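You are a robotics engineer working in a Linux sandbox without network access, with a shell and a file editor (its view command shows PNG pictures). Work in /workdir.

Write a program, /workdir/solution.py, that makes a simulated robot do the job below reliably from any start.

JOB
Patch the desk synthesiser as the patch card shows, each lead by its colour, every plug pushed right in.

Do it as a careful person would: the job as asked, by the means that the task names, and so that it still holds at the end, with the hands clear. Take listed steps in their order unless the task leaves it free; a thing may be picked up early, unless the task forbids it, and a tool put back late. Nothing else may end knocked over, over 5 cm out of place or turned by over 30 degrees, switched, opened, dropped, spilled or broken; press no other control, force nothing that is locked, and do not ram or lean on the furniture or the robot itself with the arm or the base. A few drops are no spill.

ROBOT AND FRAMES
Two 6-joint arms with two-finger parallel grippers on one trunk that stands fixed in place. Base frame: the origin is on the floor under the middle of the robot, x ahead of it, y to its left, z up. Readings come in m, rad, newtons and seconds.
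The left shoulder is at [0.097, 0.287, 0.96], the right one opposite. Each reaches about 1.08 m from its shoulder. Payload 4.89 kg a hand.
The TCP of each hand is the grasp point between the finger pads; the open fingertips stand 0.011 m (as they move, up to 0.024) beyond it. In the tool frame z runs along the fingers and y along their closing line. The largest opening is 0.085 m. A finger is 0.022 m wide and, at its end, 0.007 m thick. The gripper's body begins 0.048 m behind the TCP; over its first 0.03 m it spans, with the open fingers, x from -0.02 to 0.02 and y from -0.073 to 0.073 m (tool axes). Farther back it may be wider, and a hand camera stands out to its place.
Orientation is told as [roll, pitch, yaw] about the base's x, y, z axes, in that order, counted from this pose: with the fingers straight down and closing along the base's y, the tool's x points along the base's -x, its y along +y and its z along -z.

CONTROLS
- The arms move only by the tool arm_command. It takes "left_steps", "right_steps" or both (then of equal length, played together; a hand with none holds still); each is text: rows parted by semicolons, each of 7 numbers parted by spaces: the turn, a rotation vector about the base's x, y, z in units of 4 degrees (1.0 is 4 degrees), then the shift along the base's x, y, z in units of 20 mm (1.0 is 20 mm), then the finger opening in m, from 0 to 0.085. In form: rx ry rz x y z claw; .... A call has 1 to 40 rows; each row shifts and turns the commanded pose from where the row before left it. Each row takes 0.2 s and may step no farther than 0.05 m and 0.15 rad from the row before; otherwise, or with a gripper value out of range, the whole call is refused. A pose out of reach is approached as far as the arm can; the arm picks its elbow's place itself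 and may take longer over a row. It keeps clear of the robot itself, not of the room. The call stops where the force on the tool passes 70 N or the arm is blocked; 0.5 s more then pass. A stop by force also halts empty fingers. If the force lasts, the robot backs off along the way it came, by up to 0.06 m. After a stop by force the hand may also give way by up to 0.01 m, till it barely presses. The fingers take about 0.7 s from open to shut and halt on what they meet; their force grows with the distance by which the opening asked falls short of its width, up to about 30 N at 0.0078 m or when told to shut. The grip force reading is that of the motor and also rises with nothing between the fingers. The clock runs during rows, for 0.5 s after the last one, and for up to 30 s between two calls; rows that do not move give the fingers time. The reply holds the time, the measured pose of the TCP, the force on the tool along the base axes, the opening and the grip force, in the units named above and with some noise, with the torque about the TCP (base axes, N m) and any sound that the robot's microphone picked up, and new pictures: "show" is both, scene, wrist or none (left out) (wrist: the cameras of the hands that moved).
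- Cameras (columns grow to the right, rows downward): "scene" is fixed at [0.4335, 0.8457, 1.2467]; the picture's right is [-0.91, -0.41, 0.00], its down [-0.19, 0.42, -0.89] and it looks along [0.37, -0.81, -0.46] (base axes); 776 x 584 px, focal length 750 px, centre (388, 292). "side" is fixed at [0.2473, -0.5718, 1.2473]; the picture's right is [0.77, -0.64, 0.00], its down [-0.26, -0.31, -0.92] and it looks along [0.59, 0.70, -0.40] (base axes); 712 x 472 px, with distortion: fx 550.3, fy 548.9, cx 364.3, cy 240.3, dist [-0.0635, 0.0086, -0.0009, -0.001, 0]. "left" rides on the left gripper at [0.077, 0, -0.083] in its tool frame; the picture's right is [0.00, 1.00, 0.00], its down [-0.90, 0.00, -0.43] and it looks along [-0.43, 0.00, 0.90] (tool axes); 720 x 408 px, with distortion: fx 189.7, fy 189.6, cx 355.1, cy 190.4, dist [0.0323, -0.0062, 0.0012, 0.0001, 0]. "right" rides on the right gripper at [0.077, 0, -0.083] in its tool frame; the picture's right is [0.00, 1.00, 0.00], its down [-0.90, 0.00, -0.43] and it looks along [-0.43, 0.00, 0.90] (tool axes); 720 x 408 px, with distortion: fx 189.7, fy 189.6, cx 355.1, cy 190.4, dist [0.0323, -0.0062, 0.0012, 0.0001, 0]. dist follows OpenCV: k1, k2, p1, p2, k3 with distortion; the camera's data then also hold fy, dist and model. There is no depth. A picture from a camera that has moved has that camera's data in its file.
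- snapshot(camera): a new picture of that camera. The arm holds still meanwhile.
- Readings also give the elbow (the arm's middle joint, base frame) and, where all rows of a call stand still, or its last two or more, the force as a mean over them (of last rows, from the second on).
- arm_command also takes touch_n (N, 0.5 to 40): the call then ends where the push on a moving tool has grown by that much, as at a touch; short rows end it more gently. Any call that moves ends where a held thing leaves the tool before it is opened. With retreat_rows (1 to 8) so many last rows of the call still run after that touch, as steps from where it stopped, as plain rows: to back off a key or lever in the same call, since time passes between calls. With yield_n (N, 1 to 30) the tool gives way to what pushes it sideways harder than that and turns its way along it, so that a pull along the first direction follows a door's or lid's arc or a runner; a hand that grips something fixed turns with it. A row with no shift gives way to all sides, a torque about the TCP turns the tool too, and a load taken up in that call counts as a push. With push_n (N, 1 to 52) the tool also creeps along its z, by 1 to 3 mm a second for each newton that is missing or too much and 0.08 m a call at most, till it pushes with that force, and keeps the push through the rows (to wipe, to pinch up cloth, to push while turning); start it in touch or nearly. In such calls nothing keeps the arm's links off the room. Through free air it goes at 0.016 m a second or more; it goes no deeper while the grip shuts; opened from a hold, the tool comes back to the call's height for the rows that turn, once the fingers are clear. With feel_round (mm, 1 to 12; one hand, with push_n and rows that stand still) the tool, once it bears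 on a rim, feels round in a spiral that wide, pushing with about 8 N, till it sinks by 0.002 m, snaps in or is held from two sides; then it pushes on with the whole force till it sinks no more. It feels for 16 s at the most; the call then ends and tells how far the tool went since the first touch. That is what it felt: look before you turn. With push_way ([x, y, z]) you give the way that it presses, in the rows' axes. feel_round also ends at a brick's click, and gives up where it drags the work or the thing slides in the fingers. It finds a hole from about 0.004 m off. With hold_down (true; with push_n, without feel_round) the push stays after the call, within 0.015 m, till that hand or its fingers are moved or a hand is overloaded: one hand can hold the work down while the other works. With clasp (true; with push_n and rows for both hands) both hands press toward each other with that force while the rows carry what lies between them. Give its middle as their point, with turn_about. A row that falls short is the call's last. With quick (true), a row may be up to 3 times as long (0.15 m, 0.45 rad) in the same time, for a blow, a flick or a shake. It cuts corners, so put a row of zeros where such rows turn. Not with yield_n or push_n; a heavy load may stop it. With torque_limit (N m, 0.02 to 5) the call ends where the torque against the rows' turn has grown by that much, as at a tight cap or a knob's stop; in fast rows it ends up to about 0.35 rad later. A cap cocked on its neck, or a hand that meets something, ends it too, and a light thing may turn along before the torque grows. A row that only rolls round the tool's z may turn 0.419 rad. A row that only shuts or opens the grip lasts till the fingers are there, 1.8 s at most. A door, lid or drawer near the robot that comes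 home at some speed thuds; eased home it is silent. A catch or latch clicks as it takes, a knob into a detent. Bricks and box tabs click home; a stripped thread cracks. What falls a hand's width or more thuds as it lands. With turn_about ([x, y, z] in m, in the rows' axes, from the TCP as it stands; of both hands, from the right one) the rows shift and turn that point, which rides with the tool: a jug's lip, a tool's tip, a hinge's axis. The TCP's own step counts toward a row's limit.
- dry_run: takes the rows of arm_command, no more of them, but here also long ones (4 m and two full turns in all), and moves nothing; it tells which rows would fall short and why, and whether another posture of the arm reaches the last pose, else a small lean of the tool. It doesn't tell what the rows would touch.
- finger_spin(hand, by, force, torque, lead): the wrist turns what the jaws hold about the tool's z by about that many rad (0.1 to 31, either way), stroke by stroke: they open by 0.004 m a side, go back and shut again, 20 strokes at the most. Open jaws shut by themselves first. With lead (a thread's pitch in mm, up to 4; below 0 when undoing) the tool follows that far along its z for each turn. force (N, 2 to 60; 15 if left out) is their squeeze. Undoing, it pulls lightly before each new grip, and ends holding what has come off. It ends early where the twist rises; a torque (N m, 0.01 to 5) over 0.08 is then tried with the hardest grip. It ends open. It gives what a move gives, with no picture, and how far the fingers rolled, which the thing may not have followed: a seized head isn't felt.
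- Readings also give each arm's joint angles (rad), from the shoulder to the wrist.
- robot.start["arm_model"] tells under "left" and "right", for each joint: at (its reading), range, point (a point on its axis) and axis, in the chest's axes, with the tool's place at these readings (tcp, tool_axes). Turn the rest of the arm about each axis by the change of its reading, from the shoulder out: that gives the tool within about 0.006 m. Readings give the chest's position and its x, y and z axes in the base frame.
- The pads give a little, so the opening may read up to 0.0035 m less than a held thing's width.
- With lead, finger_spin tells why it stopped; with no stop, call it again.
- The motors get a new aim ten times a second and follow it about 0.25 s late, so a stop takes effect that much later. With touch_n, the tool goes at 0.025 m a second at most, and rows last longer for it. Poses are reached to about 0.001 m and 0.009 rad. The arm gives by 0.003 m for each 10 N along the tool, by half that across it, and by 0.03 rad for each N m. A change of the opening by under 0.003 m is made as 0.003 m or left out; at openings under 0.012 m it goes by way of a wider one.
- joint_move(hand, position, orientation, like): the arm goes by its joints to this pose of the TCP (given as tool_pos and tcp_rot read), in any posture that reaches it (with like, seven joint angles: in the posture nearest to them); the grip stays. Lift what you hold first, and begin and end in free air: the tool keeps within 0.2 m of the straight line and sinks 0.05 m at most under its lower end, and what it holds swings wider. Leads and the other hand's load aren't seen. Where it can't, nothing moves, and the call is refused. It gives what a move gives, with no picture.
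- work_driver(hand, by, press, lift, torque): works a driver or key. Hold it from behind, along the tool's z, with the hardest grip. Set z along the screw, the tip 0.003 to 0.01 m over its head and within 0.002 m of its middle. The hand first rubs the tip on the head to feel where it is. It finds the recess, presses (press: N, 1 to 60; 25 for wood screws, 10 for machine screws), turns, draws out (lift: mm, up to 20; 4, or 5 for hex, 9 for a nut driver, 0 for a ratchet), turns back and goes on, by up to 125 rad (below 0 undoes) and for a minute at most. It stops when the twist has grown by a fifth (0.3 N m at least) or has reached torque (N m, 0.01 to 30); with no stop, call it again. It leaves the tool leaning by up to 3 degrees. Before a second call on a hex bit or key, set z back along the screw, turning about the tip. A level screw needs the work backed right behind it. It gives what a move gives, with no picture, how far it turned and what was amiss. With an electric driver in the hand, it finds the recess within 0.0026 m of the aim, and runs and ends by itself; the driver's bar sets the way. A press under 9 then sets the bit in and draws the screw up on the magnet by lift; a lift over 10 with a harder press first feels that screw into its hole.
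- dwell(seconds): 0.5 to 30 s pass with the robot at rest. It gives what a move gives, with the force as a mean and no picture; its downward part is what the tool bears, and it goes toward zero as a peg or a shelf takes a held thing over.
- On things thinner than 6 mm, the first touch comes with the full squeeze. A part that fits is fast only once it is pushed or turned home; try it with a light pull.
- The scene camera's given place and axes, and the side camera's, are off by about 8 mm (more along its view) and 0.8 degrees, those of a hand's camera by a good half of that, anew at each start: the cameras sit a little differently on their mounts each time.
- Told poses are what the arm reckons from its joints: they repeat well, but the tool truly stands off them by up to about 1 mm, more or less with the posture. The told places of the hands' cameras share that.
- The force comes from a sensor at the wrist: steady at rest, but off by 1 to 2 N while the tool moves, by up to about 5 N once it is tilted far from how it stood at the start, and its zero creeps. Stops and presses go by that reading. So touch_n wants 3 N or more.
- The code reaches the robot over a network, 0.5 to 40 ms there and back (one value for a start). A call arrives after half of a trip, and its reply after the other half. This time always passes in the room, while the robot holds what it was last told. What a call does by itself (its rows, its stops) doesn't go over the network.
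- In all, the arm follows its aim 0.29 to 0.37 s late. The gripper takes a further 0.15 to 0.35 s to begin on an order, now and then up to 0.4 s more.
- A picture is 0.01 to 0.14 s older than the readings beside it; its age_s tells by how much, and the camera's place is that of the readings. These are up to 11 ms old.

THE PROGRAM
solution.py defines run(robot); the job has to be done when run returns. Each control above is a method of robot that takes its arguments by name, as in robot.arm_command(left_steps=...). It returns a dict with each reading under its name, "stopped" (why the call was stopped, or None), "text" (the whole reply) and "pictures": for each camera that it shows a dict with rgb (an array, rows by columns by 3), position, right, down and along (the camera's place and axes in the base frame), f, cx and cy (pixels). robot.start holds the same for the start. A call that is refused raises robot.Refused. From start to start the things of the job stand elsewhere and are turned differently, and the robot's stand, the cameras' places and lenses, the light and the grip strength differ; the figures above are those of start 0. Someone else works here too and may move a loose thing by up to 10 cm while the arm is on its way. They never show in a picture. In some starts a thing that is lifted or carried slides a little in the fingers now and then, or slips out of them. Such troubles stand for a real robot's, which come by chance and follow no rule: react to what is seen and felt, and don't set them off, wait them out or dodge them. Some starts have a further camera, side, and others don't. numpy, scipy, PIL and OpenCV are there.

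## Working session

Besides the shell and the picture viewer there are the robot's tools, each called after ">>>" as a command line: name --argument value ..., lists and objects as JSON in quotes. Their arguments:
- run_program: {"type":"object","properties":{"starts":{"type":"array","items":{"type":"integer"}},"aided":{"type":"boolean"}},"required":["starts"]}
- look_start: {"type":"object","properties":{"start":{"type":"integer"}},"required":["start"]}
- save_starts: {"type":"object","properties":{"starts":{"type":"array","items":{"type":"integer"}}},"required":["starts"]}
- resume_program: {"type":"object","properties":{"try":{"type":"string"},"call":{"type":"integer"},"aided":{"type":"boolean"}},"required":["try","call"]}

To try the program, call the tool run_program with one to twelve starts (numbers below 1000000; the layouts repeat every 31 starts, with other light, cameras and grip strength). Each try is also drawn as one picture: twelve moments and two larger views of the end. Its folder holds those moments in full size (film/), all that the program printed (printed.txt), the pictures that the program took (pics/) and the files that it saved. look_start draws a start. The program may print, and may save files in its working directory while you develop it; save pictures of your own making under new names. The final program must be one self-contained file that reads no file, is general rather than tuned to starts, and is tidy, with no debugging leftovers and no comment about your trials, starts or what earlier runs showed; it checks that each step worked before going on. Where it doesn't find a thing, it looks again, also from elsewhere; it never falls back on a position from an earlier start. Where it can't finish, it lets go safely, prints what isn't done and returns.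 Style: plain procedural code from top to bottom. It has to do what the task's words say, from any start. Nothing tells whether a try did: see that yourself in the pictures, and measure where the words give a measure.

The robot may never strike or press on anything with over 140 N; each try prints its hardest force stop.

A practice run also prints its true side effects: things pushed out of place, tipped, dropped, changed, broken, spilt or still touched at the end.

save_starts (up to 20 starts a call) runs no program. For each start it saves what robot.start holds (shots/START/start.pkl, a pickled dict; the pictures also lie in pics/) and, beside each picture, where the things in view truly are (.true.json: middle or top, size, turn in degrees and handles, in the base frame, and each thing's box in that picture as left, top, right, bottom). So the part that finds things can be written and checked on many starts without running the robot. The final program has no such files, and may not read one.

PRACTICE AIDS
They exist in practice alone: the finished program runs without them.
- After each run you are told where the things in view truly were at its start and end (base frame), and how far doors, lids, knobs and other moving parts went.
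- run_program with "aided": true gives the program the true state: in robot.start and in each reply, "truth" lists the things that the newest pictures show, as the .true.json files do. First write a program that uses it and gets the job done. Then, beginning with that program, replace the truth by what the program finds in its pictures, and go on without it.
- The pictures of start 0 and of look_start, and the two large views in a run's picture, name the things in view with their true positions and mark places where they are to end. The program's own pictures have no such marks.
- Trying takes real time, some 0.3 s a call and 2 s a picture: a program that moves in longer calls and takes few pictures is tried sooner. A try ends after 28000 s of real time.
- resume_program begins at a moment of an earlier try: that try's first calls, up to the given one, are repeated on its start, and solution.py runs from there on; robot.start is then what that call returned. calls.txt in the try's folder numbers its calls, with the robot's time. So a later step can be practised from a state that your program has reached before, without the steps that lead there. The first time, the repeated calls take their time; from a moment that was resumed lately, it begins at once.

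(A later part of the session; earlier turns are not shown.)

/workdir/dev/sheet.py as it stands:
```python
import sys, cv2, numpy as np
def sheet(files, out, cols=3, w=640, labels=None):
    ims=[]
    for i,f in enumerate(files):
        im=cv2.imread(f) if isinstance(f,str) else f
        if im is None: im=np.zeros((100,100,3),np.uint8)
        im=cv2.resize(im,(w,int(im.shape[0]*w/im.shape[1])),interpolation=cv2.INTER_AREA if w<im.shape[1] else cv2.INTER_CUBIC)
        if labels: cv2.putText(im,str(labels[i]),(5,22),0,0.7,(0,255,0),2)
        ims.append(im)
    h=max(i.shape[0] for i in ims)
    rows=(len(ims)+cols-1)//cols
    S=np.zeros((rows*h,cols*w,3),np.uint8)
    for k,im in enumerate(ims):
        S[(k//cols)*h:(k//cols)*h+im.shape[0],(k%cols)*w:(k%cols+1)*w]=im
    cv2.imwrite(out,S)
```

View /workdir/view/a.png

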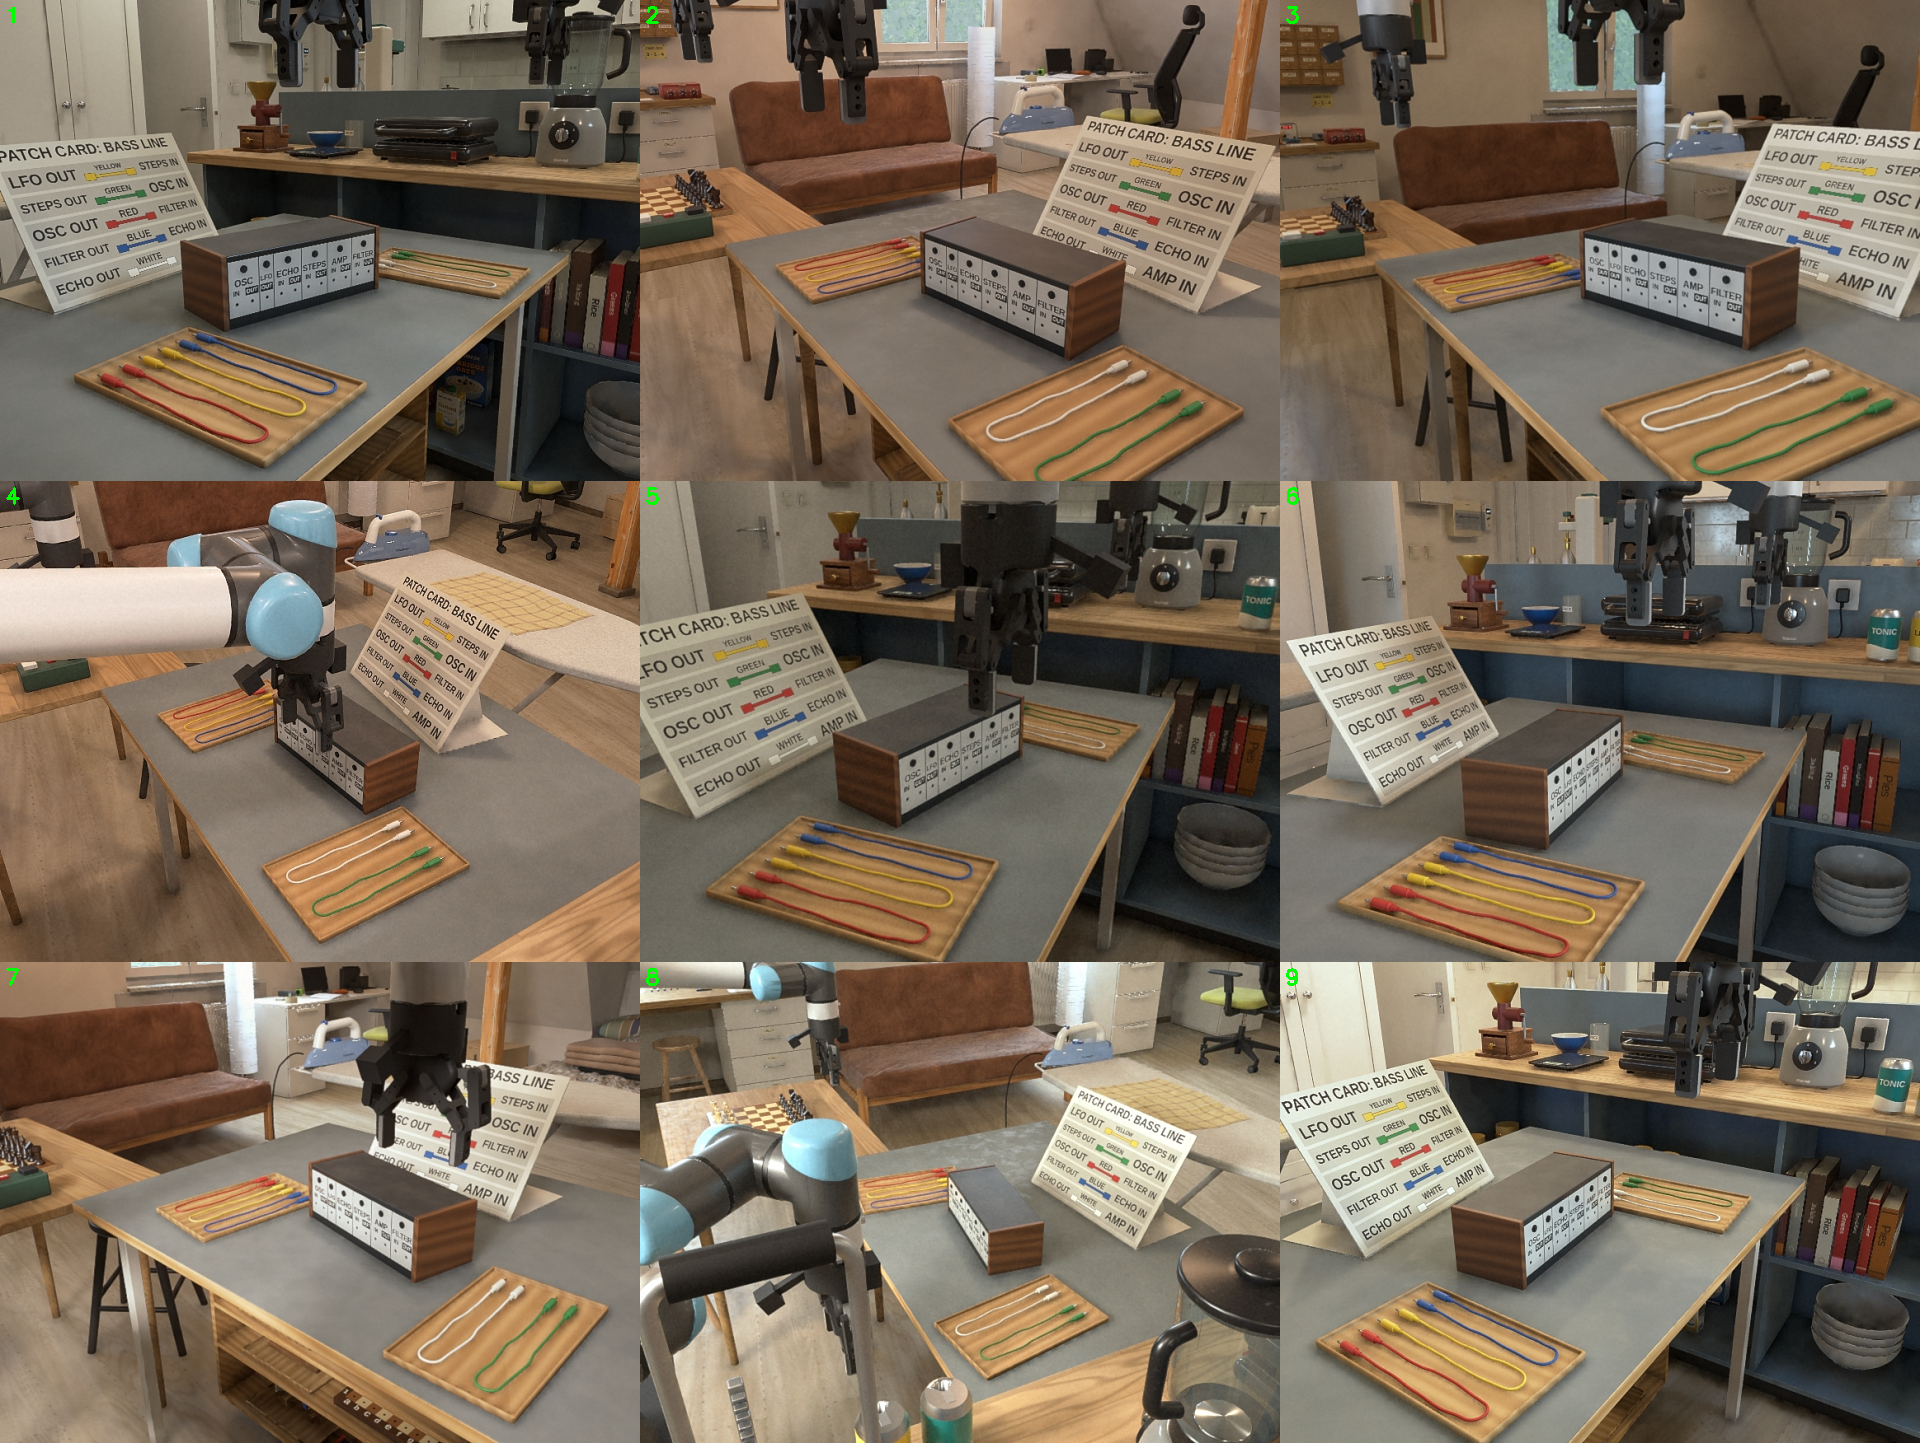

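```bash
cd /workdir/dev; python3 -c "
from sheet import *
import os
sheet([f'../shots/{s}/pics/000_scene.png' for s in range(10,22)],'../view/a.png',labels=range(10,22),cols=4,w=500)
sheet([f'../shots/{s}/pics/000_scene.png' for s in range(22,31)],'../view/b.png',labels=range(22,31),cols=3,w=600)
"
python3 - <<'E'
import json,pickle,glob,numpy as np
for s in range(31):
    T={}
    for f in glob.glob(f'/workdir/shots/{s}/pics/*.true.json'):
        for t in json.load(open(f))['things']:
            T[(t['name'],tuple(t['centre']))]=t
    d=pickle.load(open(f'/workdir/shots/{s}/start.pkl','rb'))
    names=sorted(set(k[0] for k in T if 'patch' not in k[0]))
    out=[]
    for k,t in T.items():
        if 'tray' in k[0] or 'patch' not in k[0]: out.append((k[0],t['centre'],t.get('yaw'),t.get('size')))
    g=[(t['centre'],t['yaw']) for k,t in T.items() if k[0]=='white patch plug'][:1]
    print(s,out,g,np.round(d['left_tool_pos'],2),np.round(d['right_tool_pos'],2),d['chest position'],np.round(d['left_tcp_rot'],2))
E
```

```text
0 [('left lead tray', [0.783, 0.376, 0.745], -92.0, [0.19, 0.31, 0.011])] [([0.904, -0.184, 0.75], -98.0)] [0.67 0.45 1.1 ] [ 0.54 -0.14  1.14] [-0.0001, -0.0001, 0.9599] [0. 0. 0.]
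1 [('left lead tray', [0.769, 0.257, 0.745], -89.0, [0.19, 0.31, 0.011])] [([0.858, -0.272, 0.75], -88.0)] [0.63 0.24 1.1 ] [ 0.55 -0.24  1.11] [-0.0001, 0.0, 0.9602] [ 0.  0. -0.]
2 [] [([0.888, -0.265, 0.75], -90.0)] [0.52 0.29 1.15] [ 0.53 -0.19  1.12] [-0.0, 0.0, 0.9599] [ 0.  0. -0.]
3 [('left lead tray', [0.757, 0.318, 0.745], -89.0, [0.19, 0.31, 0.011])] [([0.889, -0.226, 0.75], -93.0)] [0.57 0.32 1.04] [ 0.61 -0.25  1.1 ] [0.0, -0.0, 0.9601] [ 0.  0. -0.]
4 [('right lead tray', [0.784, -0.318, 0.745], -90.0, [0.19, 0.31, 0.011])] [([0.887, -0.26, 0.75], -90.0)] [0.5  0.26 1.07] [ 0.66 -0.33  1.08] [-0.0, 0.0001, 0.96] [0. 0. 0.]
5 [('right lead tray', [0.779, -0.229, 0.745], -97.0, [0.19, 0.31, 0.011])] [([0.889, -0.184, 0.75], -97.0)] [0.62 0.4  1.04] [ 0.64 -0.15  1.06] [-0.0001, 0.0001, 0.9601] [0. 0. 0.]
6 [('left lead tray', [0.812, 0.321, 0.745], -88.0, [0.19, 0.31, 0.011])] [([0.903, -0.229, 0.75], -96.0)] [0.62 0.3  1.09] [ 0.61 -0.15  1.07] [-0.0, 0.0001, 0.9602] [0. 0. 0.]
7 [('white player clock key', [0.445, 0.71, 0.786], None, None)] [([0.87, -0.289, 0.75], -89.0)] [0.38 0.62 1.04] [ 0.6  -0.31  1.05] [-0.0001, -0.0, 0.9601] [0. 0. 0.]
8 [('empty can', [0.41, -0.71, 0.957], 180.0, [0.066, 0.064, 0.115])] [([0.916, -0.281, 0.75], -82.0)] [0.65 0.36 1.08] [ 0.4  -0.61  1.05] [0.0001, 0.0001, 0.96] [0. 0. 0.]
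9 [('right lead tray', [0.791, -0.28, 0.745], -87.0, [0.19, 0.31, 0.011])] [([0.891, -0.216, 0.75], -87.0)] [0.51 0.24 1.12] [ 0.65 -0.19  1.07] [0.0, 0.0001, 0.9601] [ 0. -0. -0.]
10 [('left lead tray', [0.815, 0.321, 0.745], -87.0, [0.19, 0.31, 0.011])] [([0.895, -0.235, 0.75], -92.0)] [0.68 0.36 1.04] [ 0.54 -0.15  1.12] [-0.0001, -0.0001, 0.96] [ 0.  0. -0.]
11 [] [([0.902, -0.33, 0.75], -98.0)] [0.52 0.22 1.13] [ 0.5  -0.25  1.14] [0.0, 0.0003, 0.9599] [ 0.  0. -0.]
12 [('left lead tray', [0.772, 0.324, 0.745], -98.0, [0.19, 0.31, 0.011])] [([0.875, -0.227, 0.75], -77.0)] [0.61 0.34 1.09] [ 0.52 -0.21  1.08] [0.0001, 0.0, 0.9602] [0. 0. 0.]
13 [] [([0.932, -0.331, 0.75], -79.0)] [0.53 0.19 1.14] [ 0.53 -0.28  1.13] [0.0001, 0.0, 0.9602] [0. 0. 0.]
14 [('right lead tray', [0.766, -0.272, 0.745], -95.0, [0.19, 0.31, 0.011])] [([0.875, -0.223, 0.75], -95.0)] [0.54 0.28 1.14] [ 0.6  -0.21  1.14] [-0.0002, -0.0001, 0.9601] [0. 0. 0.]
15 [('left lead tray', [0.863, 0.373, 0.745], -93.0, [0.19, 0.31, 0.011])] [([0.915, -0.188, 0.75], -83.0)] [0.68 0.44 1.06] [ 0.55 -0.1   1.12] [0.0001, -0.0001, 0.96] [0. 0. 0.]
16 [('right lead tray', [0.771, -0.287, 0.745], -87.0, [0.19, 0.31, 0.011])] [([0.872, -0.224, 0.75], -87.0)] [0.5  0.25 1.1 ] [ 0.53 -0.18  1.07] [0.0002, 0.0002, 0.96] [0. 0. 0.]
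17 [('left lead tray', [0.789, 0.275, 0.745], -98.0, [0.19, 0.31, 0.011])] [([0.86, -0.288, 0.75], -82.0)] [0.67 0.26 1.07] [ 0.59 -0.18  1.05] [0.0002, -0.0, 0.9599] [ 0.  0. -0.]
18 [('right lead tray', [0.792, -0.29, 0.745], -93.0, [0.19, 0.31, 0.011])] [([0.899, -0.239, 0.75], -93.0)] [0.52 0.22 1.13] [ 0.52 -0.2   1.08] [0.0001, -0.0001, 0.96] [0. 0. 0.]
19 [('right lead tray', [0.775, -0.288, 0.745], -89.0, [0.19, 0.31, 0.011])] [([0.878, -0.228, 0.75], -89.0)] [0.56 0.23 1.05] [ 0.59 -0.24  1.06] [0.0001, 0.0, 0.96] [ 0. -0.  0.]
20 [('left lead tray', [0.836, 0.374, 0.745], -90.0, [0.19, 0.31, 0.011])] [([0.883, -0.168, 0.75], -94.0)] [0.63 0.33 1.09] [ 0.47 -0.07  1.15] [-0.0001, 0.0001, 0.9598] [ 0. -0.  0.]
21 [('left lead tray', [0.82, 0.364, 0.745], -112.0, [0.19, 0.31, 0.011])] [([0.871, -0.226, 0.75], -87.0)] [0.6  0.26 1.04] [ 0.55 -0.13  1.09] [0.0001, -0.0001, 0.96] [ 0. -0.  0.]
22 [('right lead tray', [0.771, -0.237, 0.745], -86.0, [0.19, 0.31, 0.011])] [([0.871, -0.172, 0.75], -86.0)] [0.58 0.3  1.14] [ 0.59 -0.1   1.08] [0.0004, 0.0001, 0.9599] [0. 0. 0.]
23 [('right lead tray', [0.772, -0.292, 0.745], -79.0, [0.19, 0.31, 0.011])] [([0.864, -0.216, 0.75], -79.0)] [0.56 0.35 1.06] [ 0.62 -0.24  1.05] [-0.0001, -0.0001, 0.96] [ 0.  0. -0.]
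24 [('left lead tray', [0.88, 0.296, 0.745], -101.0, [0.19, 0.31, 0.011])] [([0.944, -0.287, 0.75], -92.0)] [0.6  0.26 1.05] [ 0.53 -0.19  1.1 ] [0.0001, -0.0, 0.9599] [0. 0. 0.]
25 [('left lead tray', [0.789, 0.369, 0.745], -88.0, [0.19, 0.31, 0.011])] [([0.881, -0.179, 0.75], -87.0)] [0.64 0.48 1.11] [ 0.6  -0.19  1.11] [-0.0001, 0.0, 0.96] [ 0. -0.  0.]
26 [('right lead tray', [0.774, -0.228, 0.745], -94.0, [0.19, 0.31, 0.011])] [([0.882, -0.178, 0.75], -94.0)] [0.54 0.4  1.14] [ 0.65 -0.23  1.05] [-0.0001, -0.0001, 0.9599] [ 0.  0. -0.]
27 [('right lead tray', [0.774, -0.314, 0.745], -75.0, [0.19, 0.31, 0.011])] [([0.859, -0.231, 0.75], -75.0)] [0.64 0.38 1.11] [ 0.64 -0.2   1.04] [-0.0001, 0.0003, 0.9599] [0. 0. 0.]
28 [('right lead tray', [0.768, -0.29, 0.745], -93.0, [0.19, 0.31, 0.011])] [([0.875, -0.239, 0.75], -93.0)] [0.51 0.22 1.13] [ 0.54 -0.15  1.1 ] [-0.0001, -0.0, 0.96] [0. 0. 0.]
29 [('white player clock key', [0.445, 0.66, 0.786], None, None)] [([0.86, -0.316, 0.75], -88.0)] [0.39 0.6  1.04] [ 0.53 -0.19  1.09] [-0.0001, -0.0001, 0.9601] [0. 0. 0.]
30 [('left lead tray', [0.798, 0.312, 0.745], -89.0, [0.19, 0.31, 0.011])] [([0.865, -0.213, 0.75], -89.0)] [0.6  0.4  1.05] [ 0.61 -0.2   1.11] [-0.0002, 0.0, 0.9601] [0. 0. 0.]
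```

View /workdir/view/a.png

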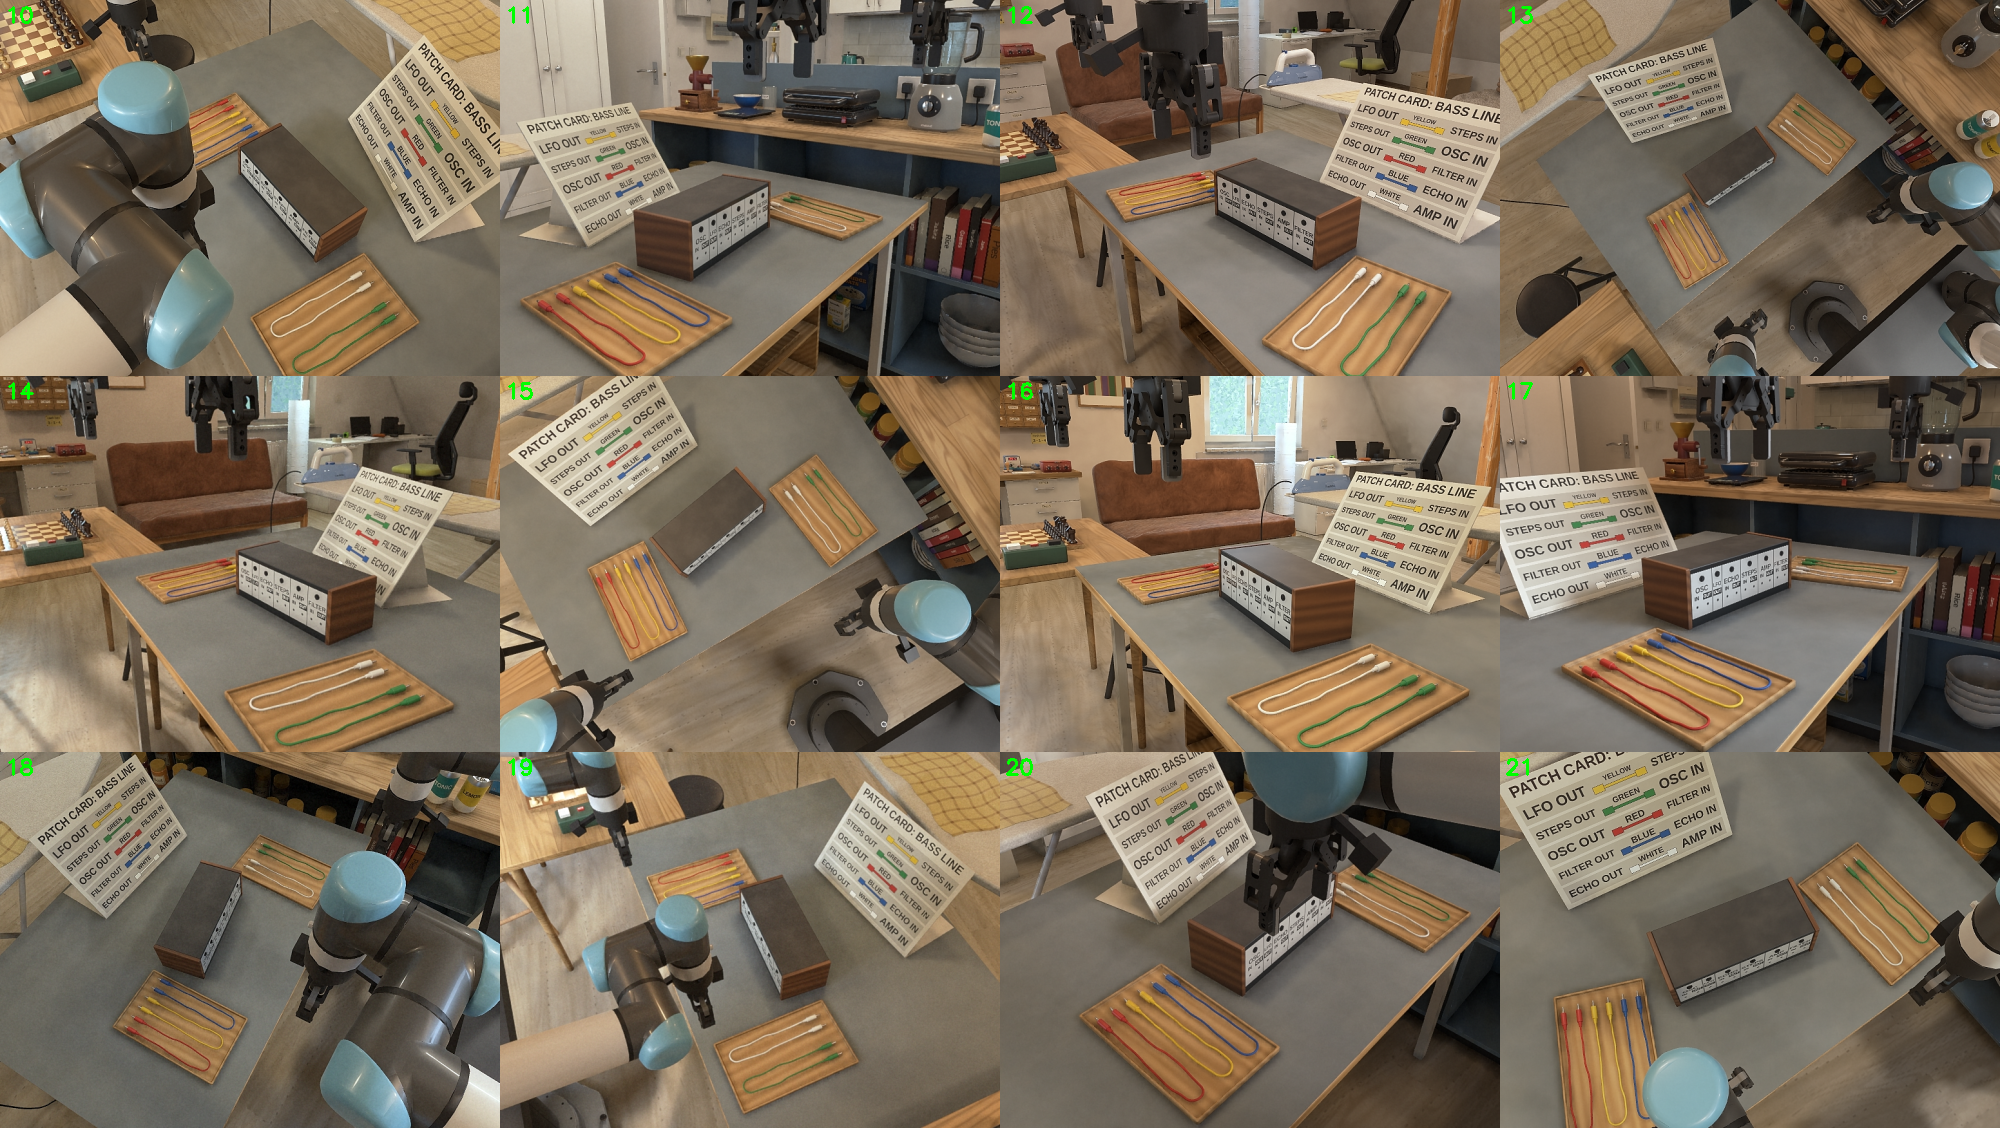

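View /workdir/view/b.png

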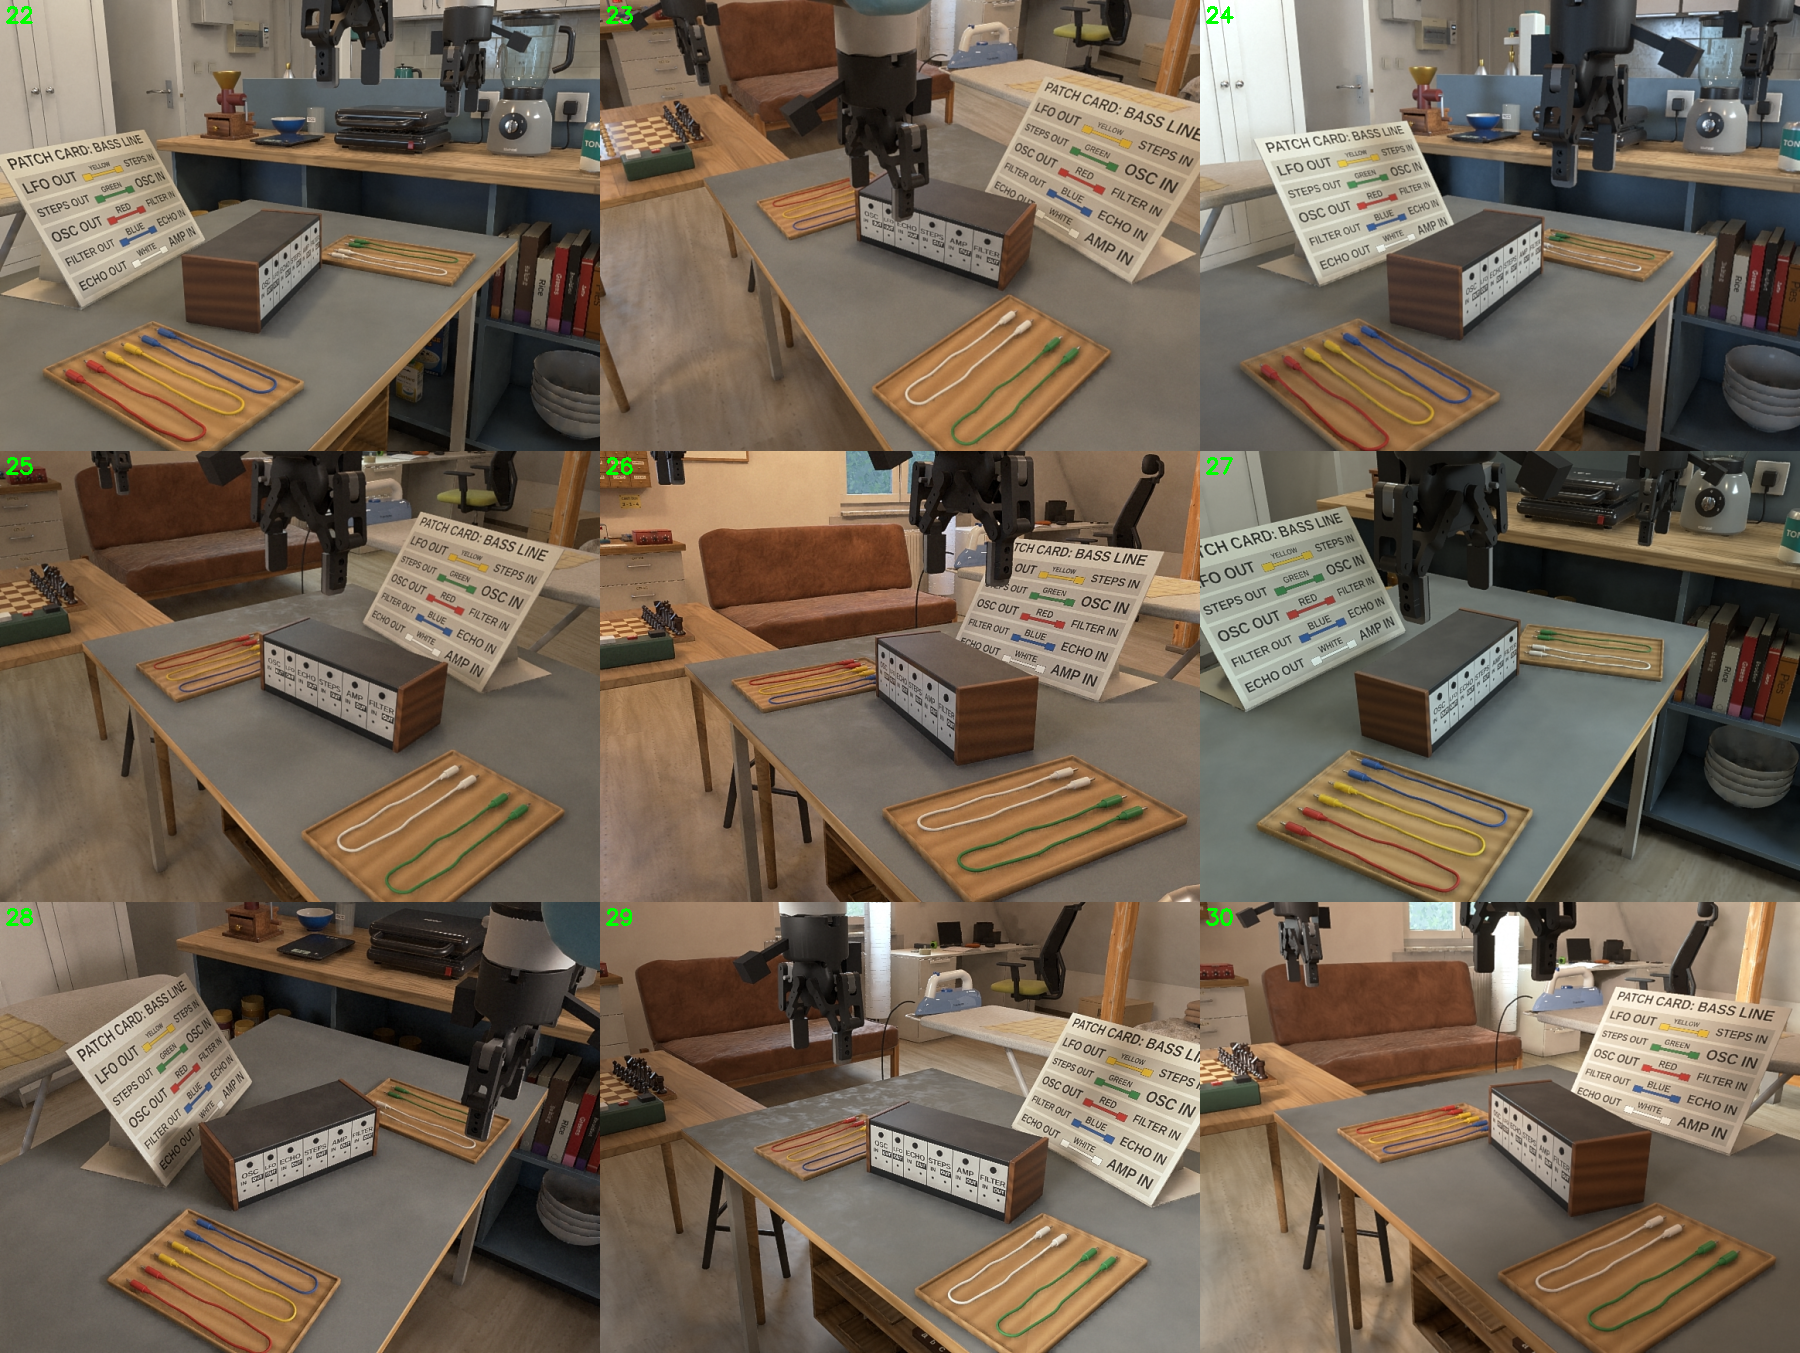

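```bash
cd /workdir/dev; python3 -c "
import cv2
im=cv2.imread('../shots/29/pics/000_scene.png')[240:430,330:600]
cv2.imwrite('../view/a.png',cv2.resize(im,None,fx=5,fy=5,interpolation=cv2.INTER_CUBIC))
"
python3 - <<'E'
import pickle
for s in range(31):
    d=pickle.load(open(f'/workdir/shots/{s}/start.pkl','rb'))
    print(s,[(c,p['rgb'].shape[:2],p['f'],None if 'dist' not in p else list(map(float,p['dist'][:2]))) for c,p in d['pictures'].items() if c in('scene','left','right')], d['pictures']['scene']['position'], d['pictures']['side']['position'])
E
```

```text
0 [('scene', (584, 776), 750.2, None), ('right', (408, 720), 189.7, [0.0323, -0.0062]), ('left', (408, 720), 189.7, [0.0323, -0.0062])] [0.4335 0.8457 1.2467] [ 0.2473 -0.5718  1.2473]
1 [('scene', (584, 776), 713.3, None), ('right', (408, 720), 189.7, [0.0323, -0.0062]), ('left', (408, 720), 189.7, [0.0323, -0.0062])] [0.2779 0.7045 1.0838] [ 0.3916 -0.8096  1.1759]
2 [('scene', (584, 776), 717.6, None), ('right', (408, 720), 189.7, [0.0323, -0.0062]), ('left', (408, 720), 189.7, [0.0323, -0.0062])] [ 0.2968 -0.7262  1.1854] [-0.0984 -1.2651  1.5476]
3 [('scene', (584, 776), 755.8, None), ('right', (408, 720), 189.7, [0.0323, -0.0062]), ('left', (408, 720), 189.7, [0.0323, -0.0062])] [ 0.2975 -0.7138  1.0885] [0.3511 0.8056 1.0884]
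4 [('scene', (584, 776), 802.3, None), ('right', (408, 720), 189.7, [0.0323, -0.0062]), ('left', (408, 720), 189.7, [0.0323, -0.0062])] [ 0.271  -0.9851  1.5581] [0.3921 0.7817 1.1659]
5 [('scene', (584, 776), 721.6, None), ('right', (408, 720), 189.7, [0.0323, -0.0062]), ('left', (408, 720), 189.7, [0.0323, -0.0062])] [0.4253 0.8672 1.1986] [ 0.234  -0.587   1.1982]
6 [('scene', (584, 776), 749.5, None), ('right', (408, 720), 189.7, [0.0323, -0.0062]), ('left', (408, 720), 189.7, [0.0323, -0.0062])] [0.4159 0.854  1.1346] [-0.7348  1.3546  1.7124]
7 [('scene', (584, 776), 747.2, None), ('right', (408, 720), 189.7, [0.0323, -0.0062]), ('left', (408, 720), 189.7, [0.0323, -0.0062])] [ 0.0742 -0.6759  1.2576] [-0.4051 -1.2126  1.4689]
8 [('scene', (584, 776), 802.3, None), ('right', (408, 720), 189.7, [0.0323, -0.0062]), ('left', (408, 720), 189.7, [0.0323, -0.0062])] [ 0.2664 -1.2621  1.6241] [-0.0743  0.8646  1.4913]
9 [('scene', (584, 776), 720.3, None), ('right', (408, 720), 189.7, [0.0323, -0.0062]), ('left', (408, 720), 189.7, [0.0323, -0.0062])] [0.3006 0.7549 1.235 ] [ 0.3687 -0.7505  1.235 ]
10 [('scene', (584, 776), 676.8, None), ('right', (408, 720), 189.7, [0.0323, -0.0062]), ('left', (408, 720), 189.7, [0.0323, -0.0062])] [ 0.4667 -0.4539  1.6785] [-0.0825 -0.7672  1.3926]
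11 [('scene', (584, 776), 711.5, None), ('right', (408, 720), 189.7, [0.0323, -0.0062]), ('left', (408, 720), 189.7, [0.0323, -0.0062])] [0.2549 0.6354 1.1493] [-0.1747  1.1733  1.4747]
12 [('scene', (584, 776), 691.1, None), ('right', (408, 720), 189.7, [0.0323, -0.0062]), ('left', (408, 720), 189.7, [0.0323, -0.0062])] [ 0.2732 -0.655   1.2399] [0.0658 1.4117 1.4762]
13 [('scene', (584, 776), 455.5, None), ('right', (408, 720), 189.7, [0.0323, -0.0062]), ('left', (408, 720), 189.7, [0.0323, -0.0062])] [0.6764 0.0282 1.8811] [ 0.1731 -0.6476  1.1623]
14 [('scene', (584, 776), 713.9, None), ('right', (408, 720), 189.7, [0.0323, -0.0062]), ('left', (408, 720), 189.7, [0.0323, -0.0062])] [ 0.3424 -0.7261  1.191 ] [0.6568 0.9365 1.2536]
15 [('scene', (584, 776), 568.8, None), ('right', (408, 720), 189.7, [0.0323, -0.0062]), ('left', (408, 720), 189.7, [0.0323, -0.0062])] [0.6625 0.0966 1.8564] [0.1772 0.6607 1.1339]
16 [('scene', (584, 776), 717.5, None), ('right', (408, 720), 189.7, [0.0323, -0.0062]), ('left', (408, 720), 189.7, [0.0323, -0.0062])] [ 0.323  -0.7176  1.1232] [0.3314 0.7873 1.1233]
17 [('scene', (584, 776), 737.6, None), ('right', (408, 720), 189.7, [0.0323, -0.0062]), ('left', (408, 720), 189.7, [0.0323, -0.0062])] [0.352  0.7772 1.0983] [ 0.2977 -0.7673  1.1859]
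18 [('scene', (584, 776), 561.7, None), ('right', (408, 720), 189.7, [0.0323, -0.0062]), ('left', (408, 720), 189.7, [0.0323, -0.0062])] [0.505  0.4674 1.7132] [ 0.2675 -0.654   1.2771]
19 [('scene', (584, 776), 802.3, None), ('right', (408, 720), 189.7, [0.0323, -0.0062]), ('left', (408, 720), 189.7, [0.0323, -0.0062])] [ 0.5068 -0.7273  1.9617] [ 0.3299 -0.7542  1.143 ]
20 [('scene', (584, 776), 802.3, None), ('right', (408, 720), 189.7, [0.0323, -0.0062]), ('left', (408, 720), 189.7, [0.0323, -0.0062])] [0.339  0.716  1.4311] [-0.1248  1.4383  1.2351]
21 [('scene', (584, 776), 802.3, None), ('right', (408, 720), 189.7, [0.0323, -0.0062]), ('left', (408, 720), 189.7, [0.0323, -0.0062])] [0.5281 0.2374 1.8045] [ 0.2458 -0.6241  1.2163]
22 [('scene', (584, 776), 729.3, None), ('right', (408, 720), 189.7, [0.0323, -0.0062]), ('left', (408, 720), 189.7, [0.0323, -0.0062])] [0.2894 0.8121 1.1436] [ 0.3752 -0.7415  1.1435]
23 [('scene', (584, 776), 666.5, None), ('right', (408, 720), 189.7, [0.0323, -0.0062]), ('left', (408, 720), 189.7, [0.0323, -0.0062])] [ 0.3664 -0.6799  1.3066] [0.1479 0.978  1.4435]
24 [('scene', (584, 776), 717.9, None), ('right', (408, 720), 189.7, [0.0323, -0.0062]), ('left', (408, 720), 189.7, [0.0323, -0.0062])] [0.3988 0.7356 1.134 ] [0.0308 1.3479 1.3716]
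25 [('scene', (584, 776), 731.2, None), ('right', (408, 720), 189.7, [0.0323, -0.0062]), ('left', (408, 720), 189.7, [0.0323, -0.0062])] [ 0.2898 -0.6133  1.2568] [0.4193 0.8499 1.3112]
26 [('scene', (584, 776), 752.6, None), ('right', (408, 720), 189.7, [0.0323, -0.0062]), ('left', (408, 720), 189.7, [0.0323, -0.0062])] [ 0.3097 -0.6644  1.1284] [0.3425 0.8402 1.1287]
27 [('scene', (584, 776), 753.5, None), ('right', (408, 720), 189.7, [0.0323, -0.0062]), ('left', (408, 720), 189.7, [0.0323, -0.0062])] [0.3643 0.761  1.2748] [ 0.328  -0.729   1.1904]
28 [('scene', (584, 776), 718.8, None), ('right', (408, 720), 189.7, [0.0323, -0.0062]), ('left', (408, 720), 189.7, [0.0323, -0.0062])] [0.406  0.7203 1.4223] [-0.4138  1.1145  1.2927]
29 [('scene', (584, 776), 744.7, None), ('right', (408, 720), 189.7, [0.0323, -0.0062]), ('left', (408, 720), 189.7, [0.0323, -0.0062])] [ 0.163  -0.7663  1.2611] [0.0404 1.2998 1.1902]
30 [('scene', (584, 776), 738.6, None), ('right', (408, 720), 189.7, [0.0323, -0.0062]), ('left', (408, 720), 189.7, [0.0323, -0.0062])] [ 0.2412 -0.6561  1.1554] [0.1601 0.6366 1.1559]
```

View /workdir/view/a.png

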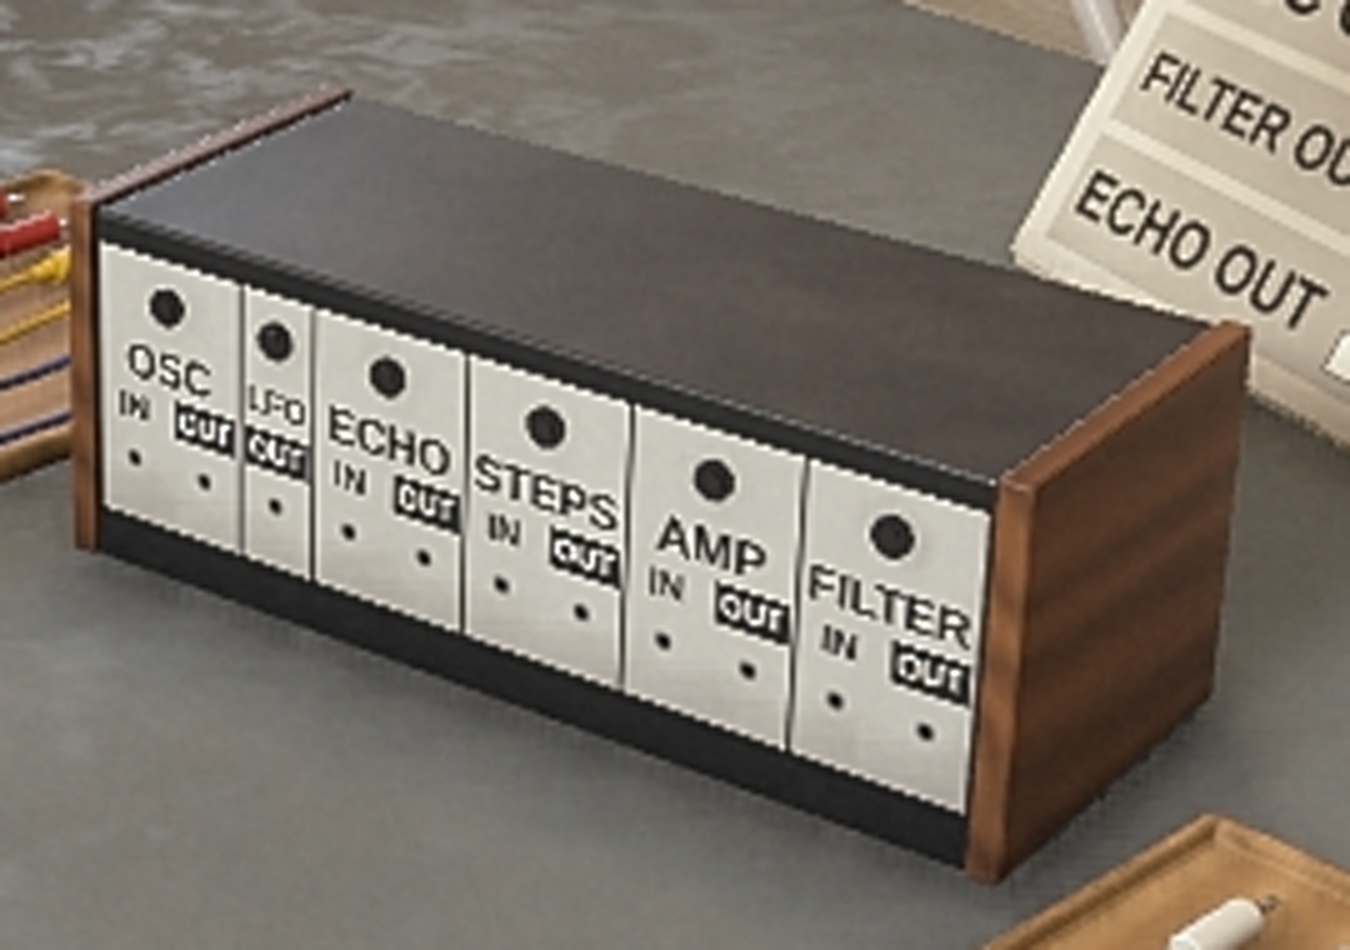

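```bash
cd /workdir; cat > dev/probe_lib.py <<'E'
import pickle, time
import numpy as np
from scipy.spatial.transform import Rotation as Rot

DOWN = np.diag([-1.0, 1.0, -1.0])
S = {}

def tool_R(rpy): return Rot.from_euler('xyz', rpy).as_matrix() @ DOWN
def aim(yaw, lean): return Rot.from_euler('z', yaw).as_matrix() @ Rot.from_euler('y', -lean).as_matrix() @ DOWN
def pose(h): return np.array(S['r'][h + '_tool_pos']), tool_R(S['r'][h + '_tcp_rot'])
def rows(h, p, R, claw, step=0.04, turn=0.12, hold=0):
    p0, R0 = pose(h)
    d = np.array(p) - p0
    w = Rot.from_matrix(R @ R0.T).as_rotvec()
    n = int(max(1, np.ceil(np.linalg.norm(d) / step), np.ceil(np.linalg.norm(w) / turn)))
    row = ' '.join('%.5f' % v for v in [*(np.degrees(w) / 4 / n), *(d / 0.02 / n), claw])
    return ';'.join([row] * n + ['0 0 0 0 0 0 %.4f' % claw] * hold)
def go(robot, h, p, R, claw, step=0.04, hold=0, **k):
    t = time.time()
    r = robot.arm_command(**{h + '_steps': rows(h, p, R, claw, step, hold=hold)}, **k)
    S['r'] = r
    p1, R1 = pose(h)
    print(h, 't', r['t'], 'real %.1f' % (time.time() - t), 'err', np.round((p1 - p) * 1000, 1), np.round(np.degrees(Rot.from_matrix(R1 @ R.T).as_rotvec()), 2), 'F', r[h + '_force'], 'w', r[h + '_grip_width'], r[h + '_grip_force'], r['stopped'], r[h + '_joint angles'])
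    return r
def snap(robot, cam, name):
    r = robot.snapshot(camera=cam)
    pickle.dump(r, open(name + '.pkl', 'wb'))
    return r
E
cat dev/probe_lib.py > solution.py; cat >> solution.py <<'E'

def run(robot):
    S['r'] = robot.start
    print(robot.start.get('truth'))
    k = 0
    for p, yaw, lean in [((0.72, 0.36, 0.92), 0, 0.2), ((0.84, 0.37, 0.85), 0, 0.2), ((0.88, 0.37, 0.79), 0, 0.3), ((0.72, 0.25, 0.92), 0, 0.3),
                         ((0.70, 0.10, 0.88), 0, 0.5), ((0.74, 0.14, 0.82), 0, 0.5), ((0.74, 0.08, 0.82), 0, 0.5), ((0.74, 0.02, 0.82), 0, 0.5), ((0.72, 0.08, 0.86), 0, 0.9), ((0.72, 0.08, 0.98), 0, 0.9)]:
        r = go(robot, 'left', p, aim(yaw, lean), 0.085, hold=2)
        r = snap(robot, 'left', 'p%d' % k); k += 1
    print(r['text'])
    print(r.keys())
    snap(robot, 'scene', 'scene')
    snap(robot, 'side', 'side')
E
```

```text
(no output)
```

>>> run_program --starts '[0]' --aided true

```text
start 0: the program ran to its end; ended at 19 s after 22 calls; force stops 0; side effects: none; picture: runs/003_start0/film.png
truly, at the start (base frame, m): yellow patch lead middle [0.757, 0.377, 0.747]; yellow patch plug middle [0.888, 0.388, 0.75], turned -92.0 degrees; yellow patch plug middle [0.887, 0.356, 0.75], turned -92.0 degrees; green patch lead middle [0.761, -0.264, 0.747]; green patch plug middle [0.892, -0.267, 0.75], turned -98.0 degrees; green patch plug middle [0.888, -0.298, 0.75], turned -98.0 degrees; red patch lead middle [0.76, 0.439, 0.747]; red patch plug middle [0.89, 0.45, 0.75], turned -92.0 degrees; red patch plug middle [0.889, 0.418, 0.75], turned -92.0 degrees; blue patch lead middle [0.755, 0.315, 0.747]; blue patch plug middle [0.885, 0.325, 0.75], turned -92.0 degrees; blue patch plug middle [0.884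, 0.295, 0.75], turned -92.0 degrees; white patch lead middle [0.773, -0.181, 0.747]; white patch plug middle [0.904, -0.184, 0.75], turned -98.0 degrees; white patch plug middle [0.9, -0.215, 0.75], turned -98.0 degrees; left lead tray middle [0.783, 0.376, 0.745], turned -92.0 degrees
truly, at the end (base frame, m): yellow patch lead middle [0.757, 0.377, 0.747]; yellow patch plug middle [0.888, 0.388, 0.75], turned -92.0 degrees; yellow patch plug middle [0.887, 0.356, 0.75], turned -92.0 degrees; green patch lead middle [0.761, -0.264, 0.747]; green patch plug middle [0.892, -0.267, 0.75], turned -98.0 degrees; green patch plug middle [0.888, -0.298, 0.75], turned -98.0 degrees; red patch lead middle [0.76, 0.439, 0.747]; red patch plug middle [0.89, 0.45, 0.75], turned -92.0 degrees; red patch plug middle [0.889, 0.418, 0.75], turned -92.0 degrees; blue patch lead middle [0.755, 0.315, 0.747]; blue patch plug middle [0.885, 0.325, 0.75], turned -92.0 degrees; blue patch plug middle [0.884, 0.295, 0.75], turned -92.0 degrees; white patch lead middle [0.773, -0.181, 0.747]; white patch plug middle [0.904, -0.184, 0.75], turned -98.0 degrees; white patch plug middle [0.9, -0.215, 0.75], turned -98.0 degrees; desk synthesiser middle [0.874, 0.083, 0.799], turned -83.0 degrees
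7], [0.861, 0.296, 0.75]], 'top_z': 0.751}, {'name': 'blue patch plug', 'centre': [0.885, 0.325, 0.75], 'size': [0.011, 0.011, 0.05], 'yaw': -92.0, 'tilt': 90, 'foot_top_z': [0.745, 0.756]}, {'name': 'blue patch plug', 'centre': [0.884, 0.295, 0.75], 'size': [0.011, 0.011, 0.05], 'yaw': -92.0, 'tilt': 90, 'foot_top_z': [0.745, 0.756]}, {'name': 'white patch lead', 'centre': [0.773, -0.181, 0.747], 'corners': [[0.881, -0.181, 0.75], [0.679, -0.153, 0.747], [0.675, -0.178, 0.747], [0.877, -0.212, 0.75]], 'top_z': 0.751}, {'name': 'white patch plug', 'centre': [0.904, -0.184, 0.75], 'size': [0.011, 0.011, 0.05], 'yaw': -98.0, 'tilt': 90, 'foot_top_z': [0.745, 0.756]}, {'name': 'white patch plug', 'centre': [0.9, -0.215, 0.75], 'size': [0.011, 0.011, 0.05], 'yaw': -98.0, 'tilt': 90, 'foot_top_z': [0.745, 0.756]}, {'name': 'left lead tray', 'centre': [0.783, 0.376, 0.745], 'size': [0.19, 0.31, 0.011], 'yaw': -92.0, 'tilt': 0, 'foot_top_z': [0.74, 0.751]}]
left t 2.4 real 2.0 err [-0.1  0.3  0.1] [-0.    0.17  0.11] F [-0.1, -0.2, 0.7] w 0.0853 0.1 None [-0.122, 0.417, 0.0, 1.721, 2.334, 1.546, -0.119]
left t 4.3 real 1.6 err [ 0.3 -0.4 -0.2] [-0.11 -0.34  0.09] F [-0.4, -0.2, 0.3] w 0.0853 0.1 None [-0.115, 0.745, 0.0, 1.377, 2.328, 1.546, -0.112]
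left t 5.9 real 1.3 err [ 0.  -0.1  0. ] [0.22 0.4  0.07] F [-0.7, -0.2, 0.4] w 0.0853 0.1 None [-0.112, 0.888, 0.0, 1.325, 2.506, 1.541, -0.106]
left t 8.3 real 1.9 err [-0.6 -0.2  0.5] [-0.   -0.29 -0.4 ] F [-0.2, -0.3, 0.0] w 0.0853 0.2 None [0.061, 0.435, 0.0, 1.745, 2.485, 1.587, 0.051]
left t 10.3 real 1.5 err [ 0.7 -0.1  0.6] [0.1  0.17 0.23] F [-0.4, -0.8, 0.3] w 0.0853 0.0 None [0.328, 0.567, 0.0, 1.766, 2.806, 1.728, 0.293]
left t 12.1 real 1.4 err [-0.5  0.6 -0.3] [-0.35 -0.06  0.21] F [-1.0, -1.2, 0.6] w 0.0853 0.1 None [0.244, 0.7, 0.0, 1.744, 2.932, 1.682, 0.222]
left t 13.7 real 1.2 err [ 0.4 -0.4 -0.6] [ 0.1   0.17 -0.35] F [-0.1, -0.7, 0.6] w 0.0853 0.1 None [0.337, 0.745, 0.0, 1.642, 2.862, 1.728, 0.293]
left t 15.2 real 1.2 err [0.2 0.1 0. ] [ 0.25 -0.34  0.14] F [-0.5, -0.2, 0.5] w 0.0853 0.0 None [0.424, 0.798, 0.0, 1.531, 2.794, 1.777, 0.377]
left t 17.2 real 1.5 err [ 0.1 -0.3  0.4] [-0.25  0.29 -0.2 ] F [-0.4, -2.4, 0.8] w 0.0853 0.1 None [0.391, 0.757, 0.0, 1.827, 3.442, 1.866, 0.253]
left t 19.0 real 1.2 err [0.2 0.6 0.1] [-0.   -0.11 -0.17] F [-0.6, -1.3, 0.3] w 0.0853 0.0 None [0.391, 0.534, 0.0, 1.803, 3.201, 1.871, 0.248]
taken
dict_keys(['stopped', 'text', 'taken', 'truth', 'pictures'])
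```

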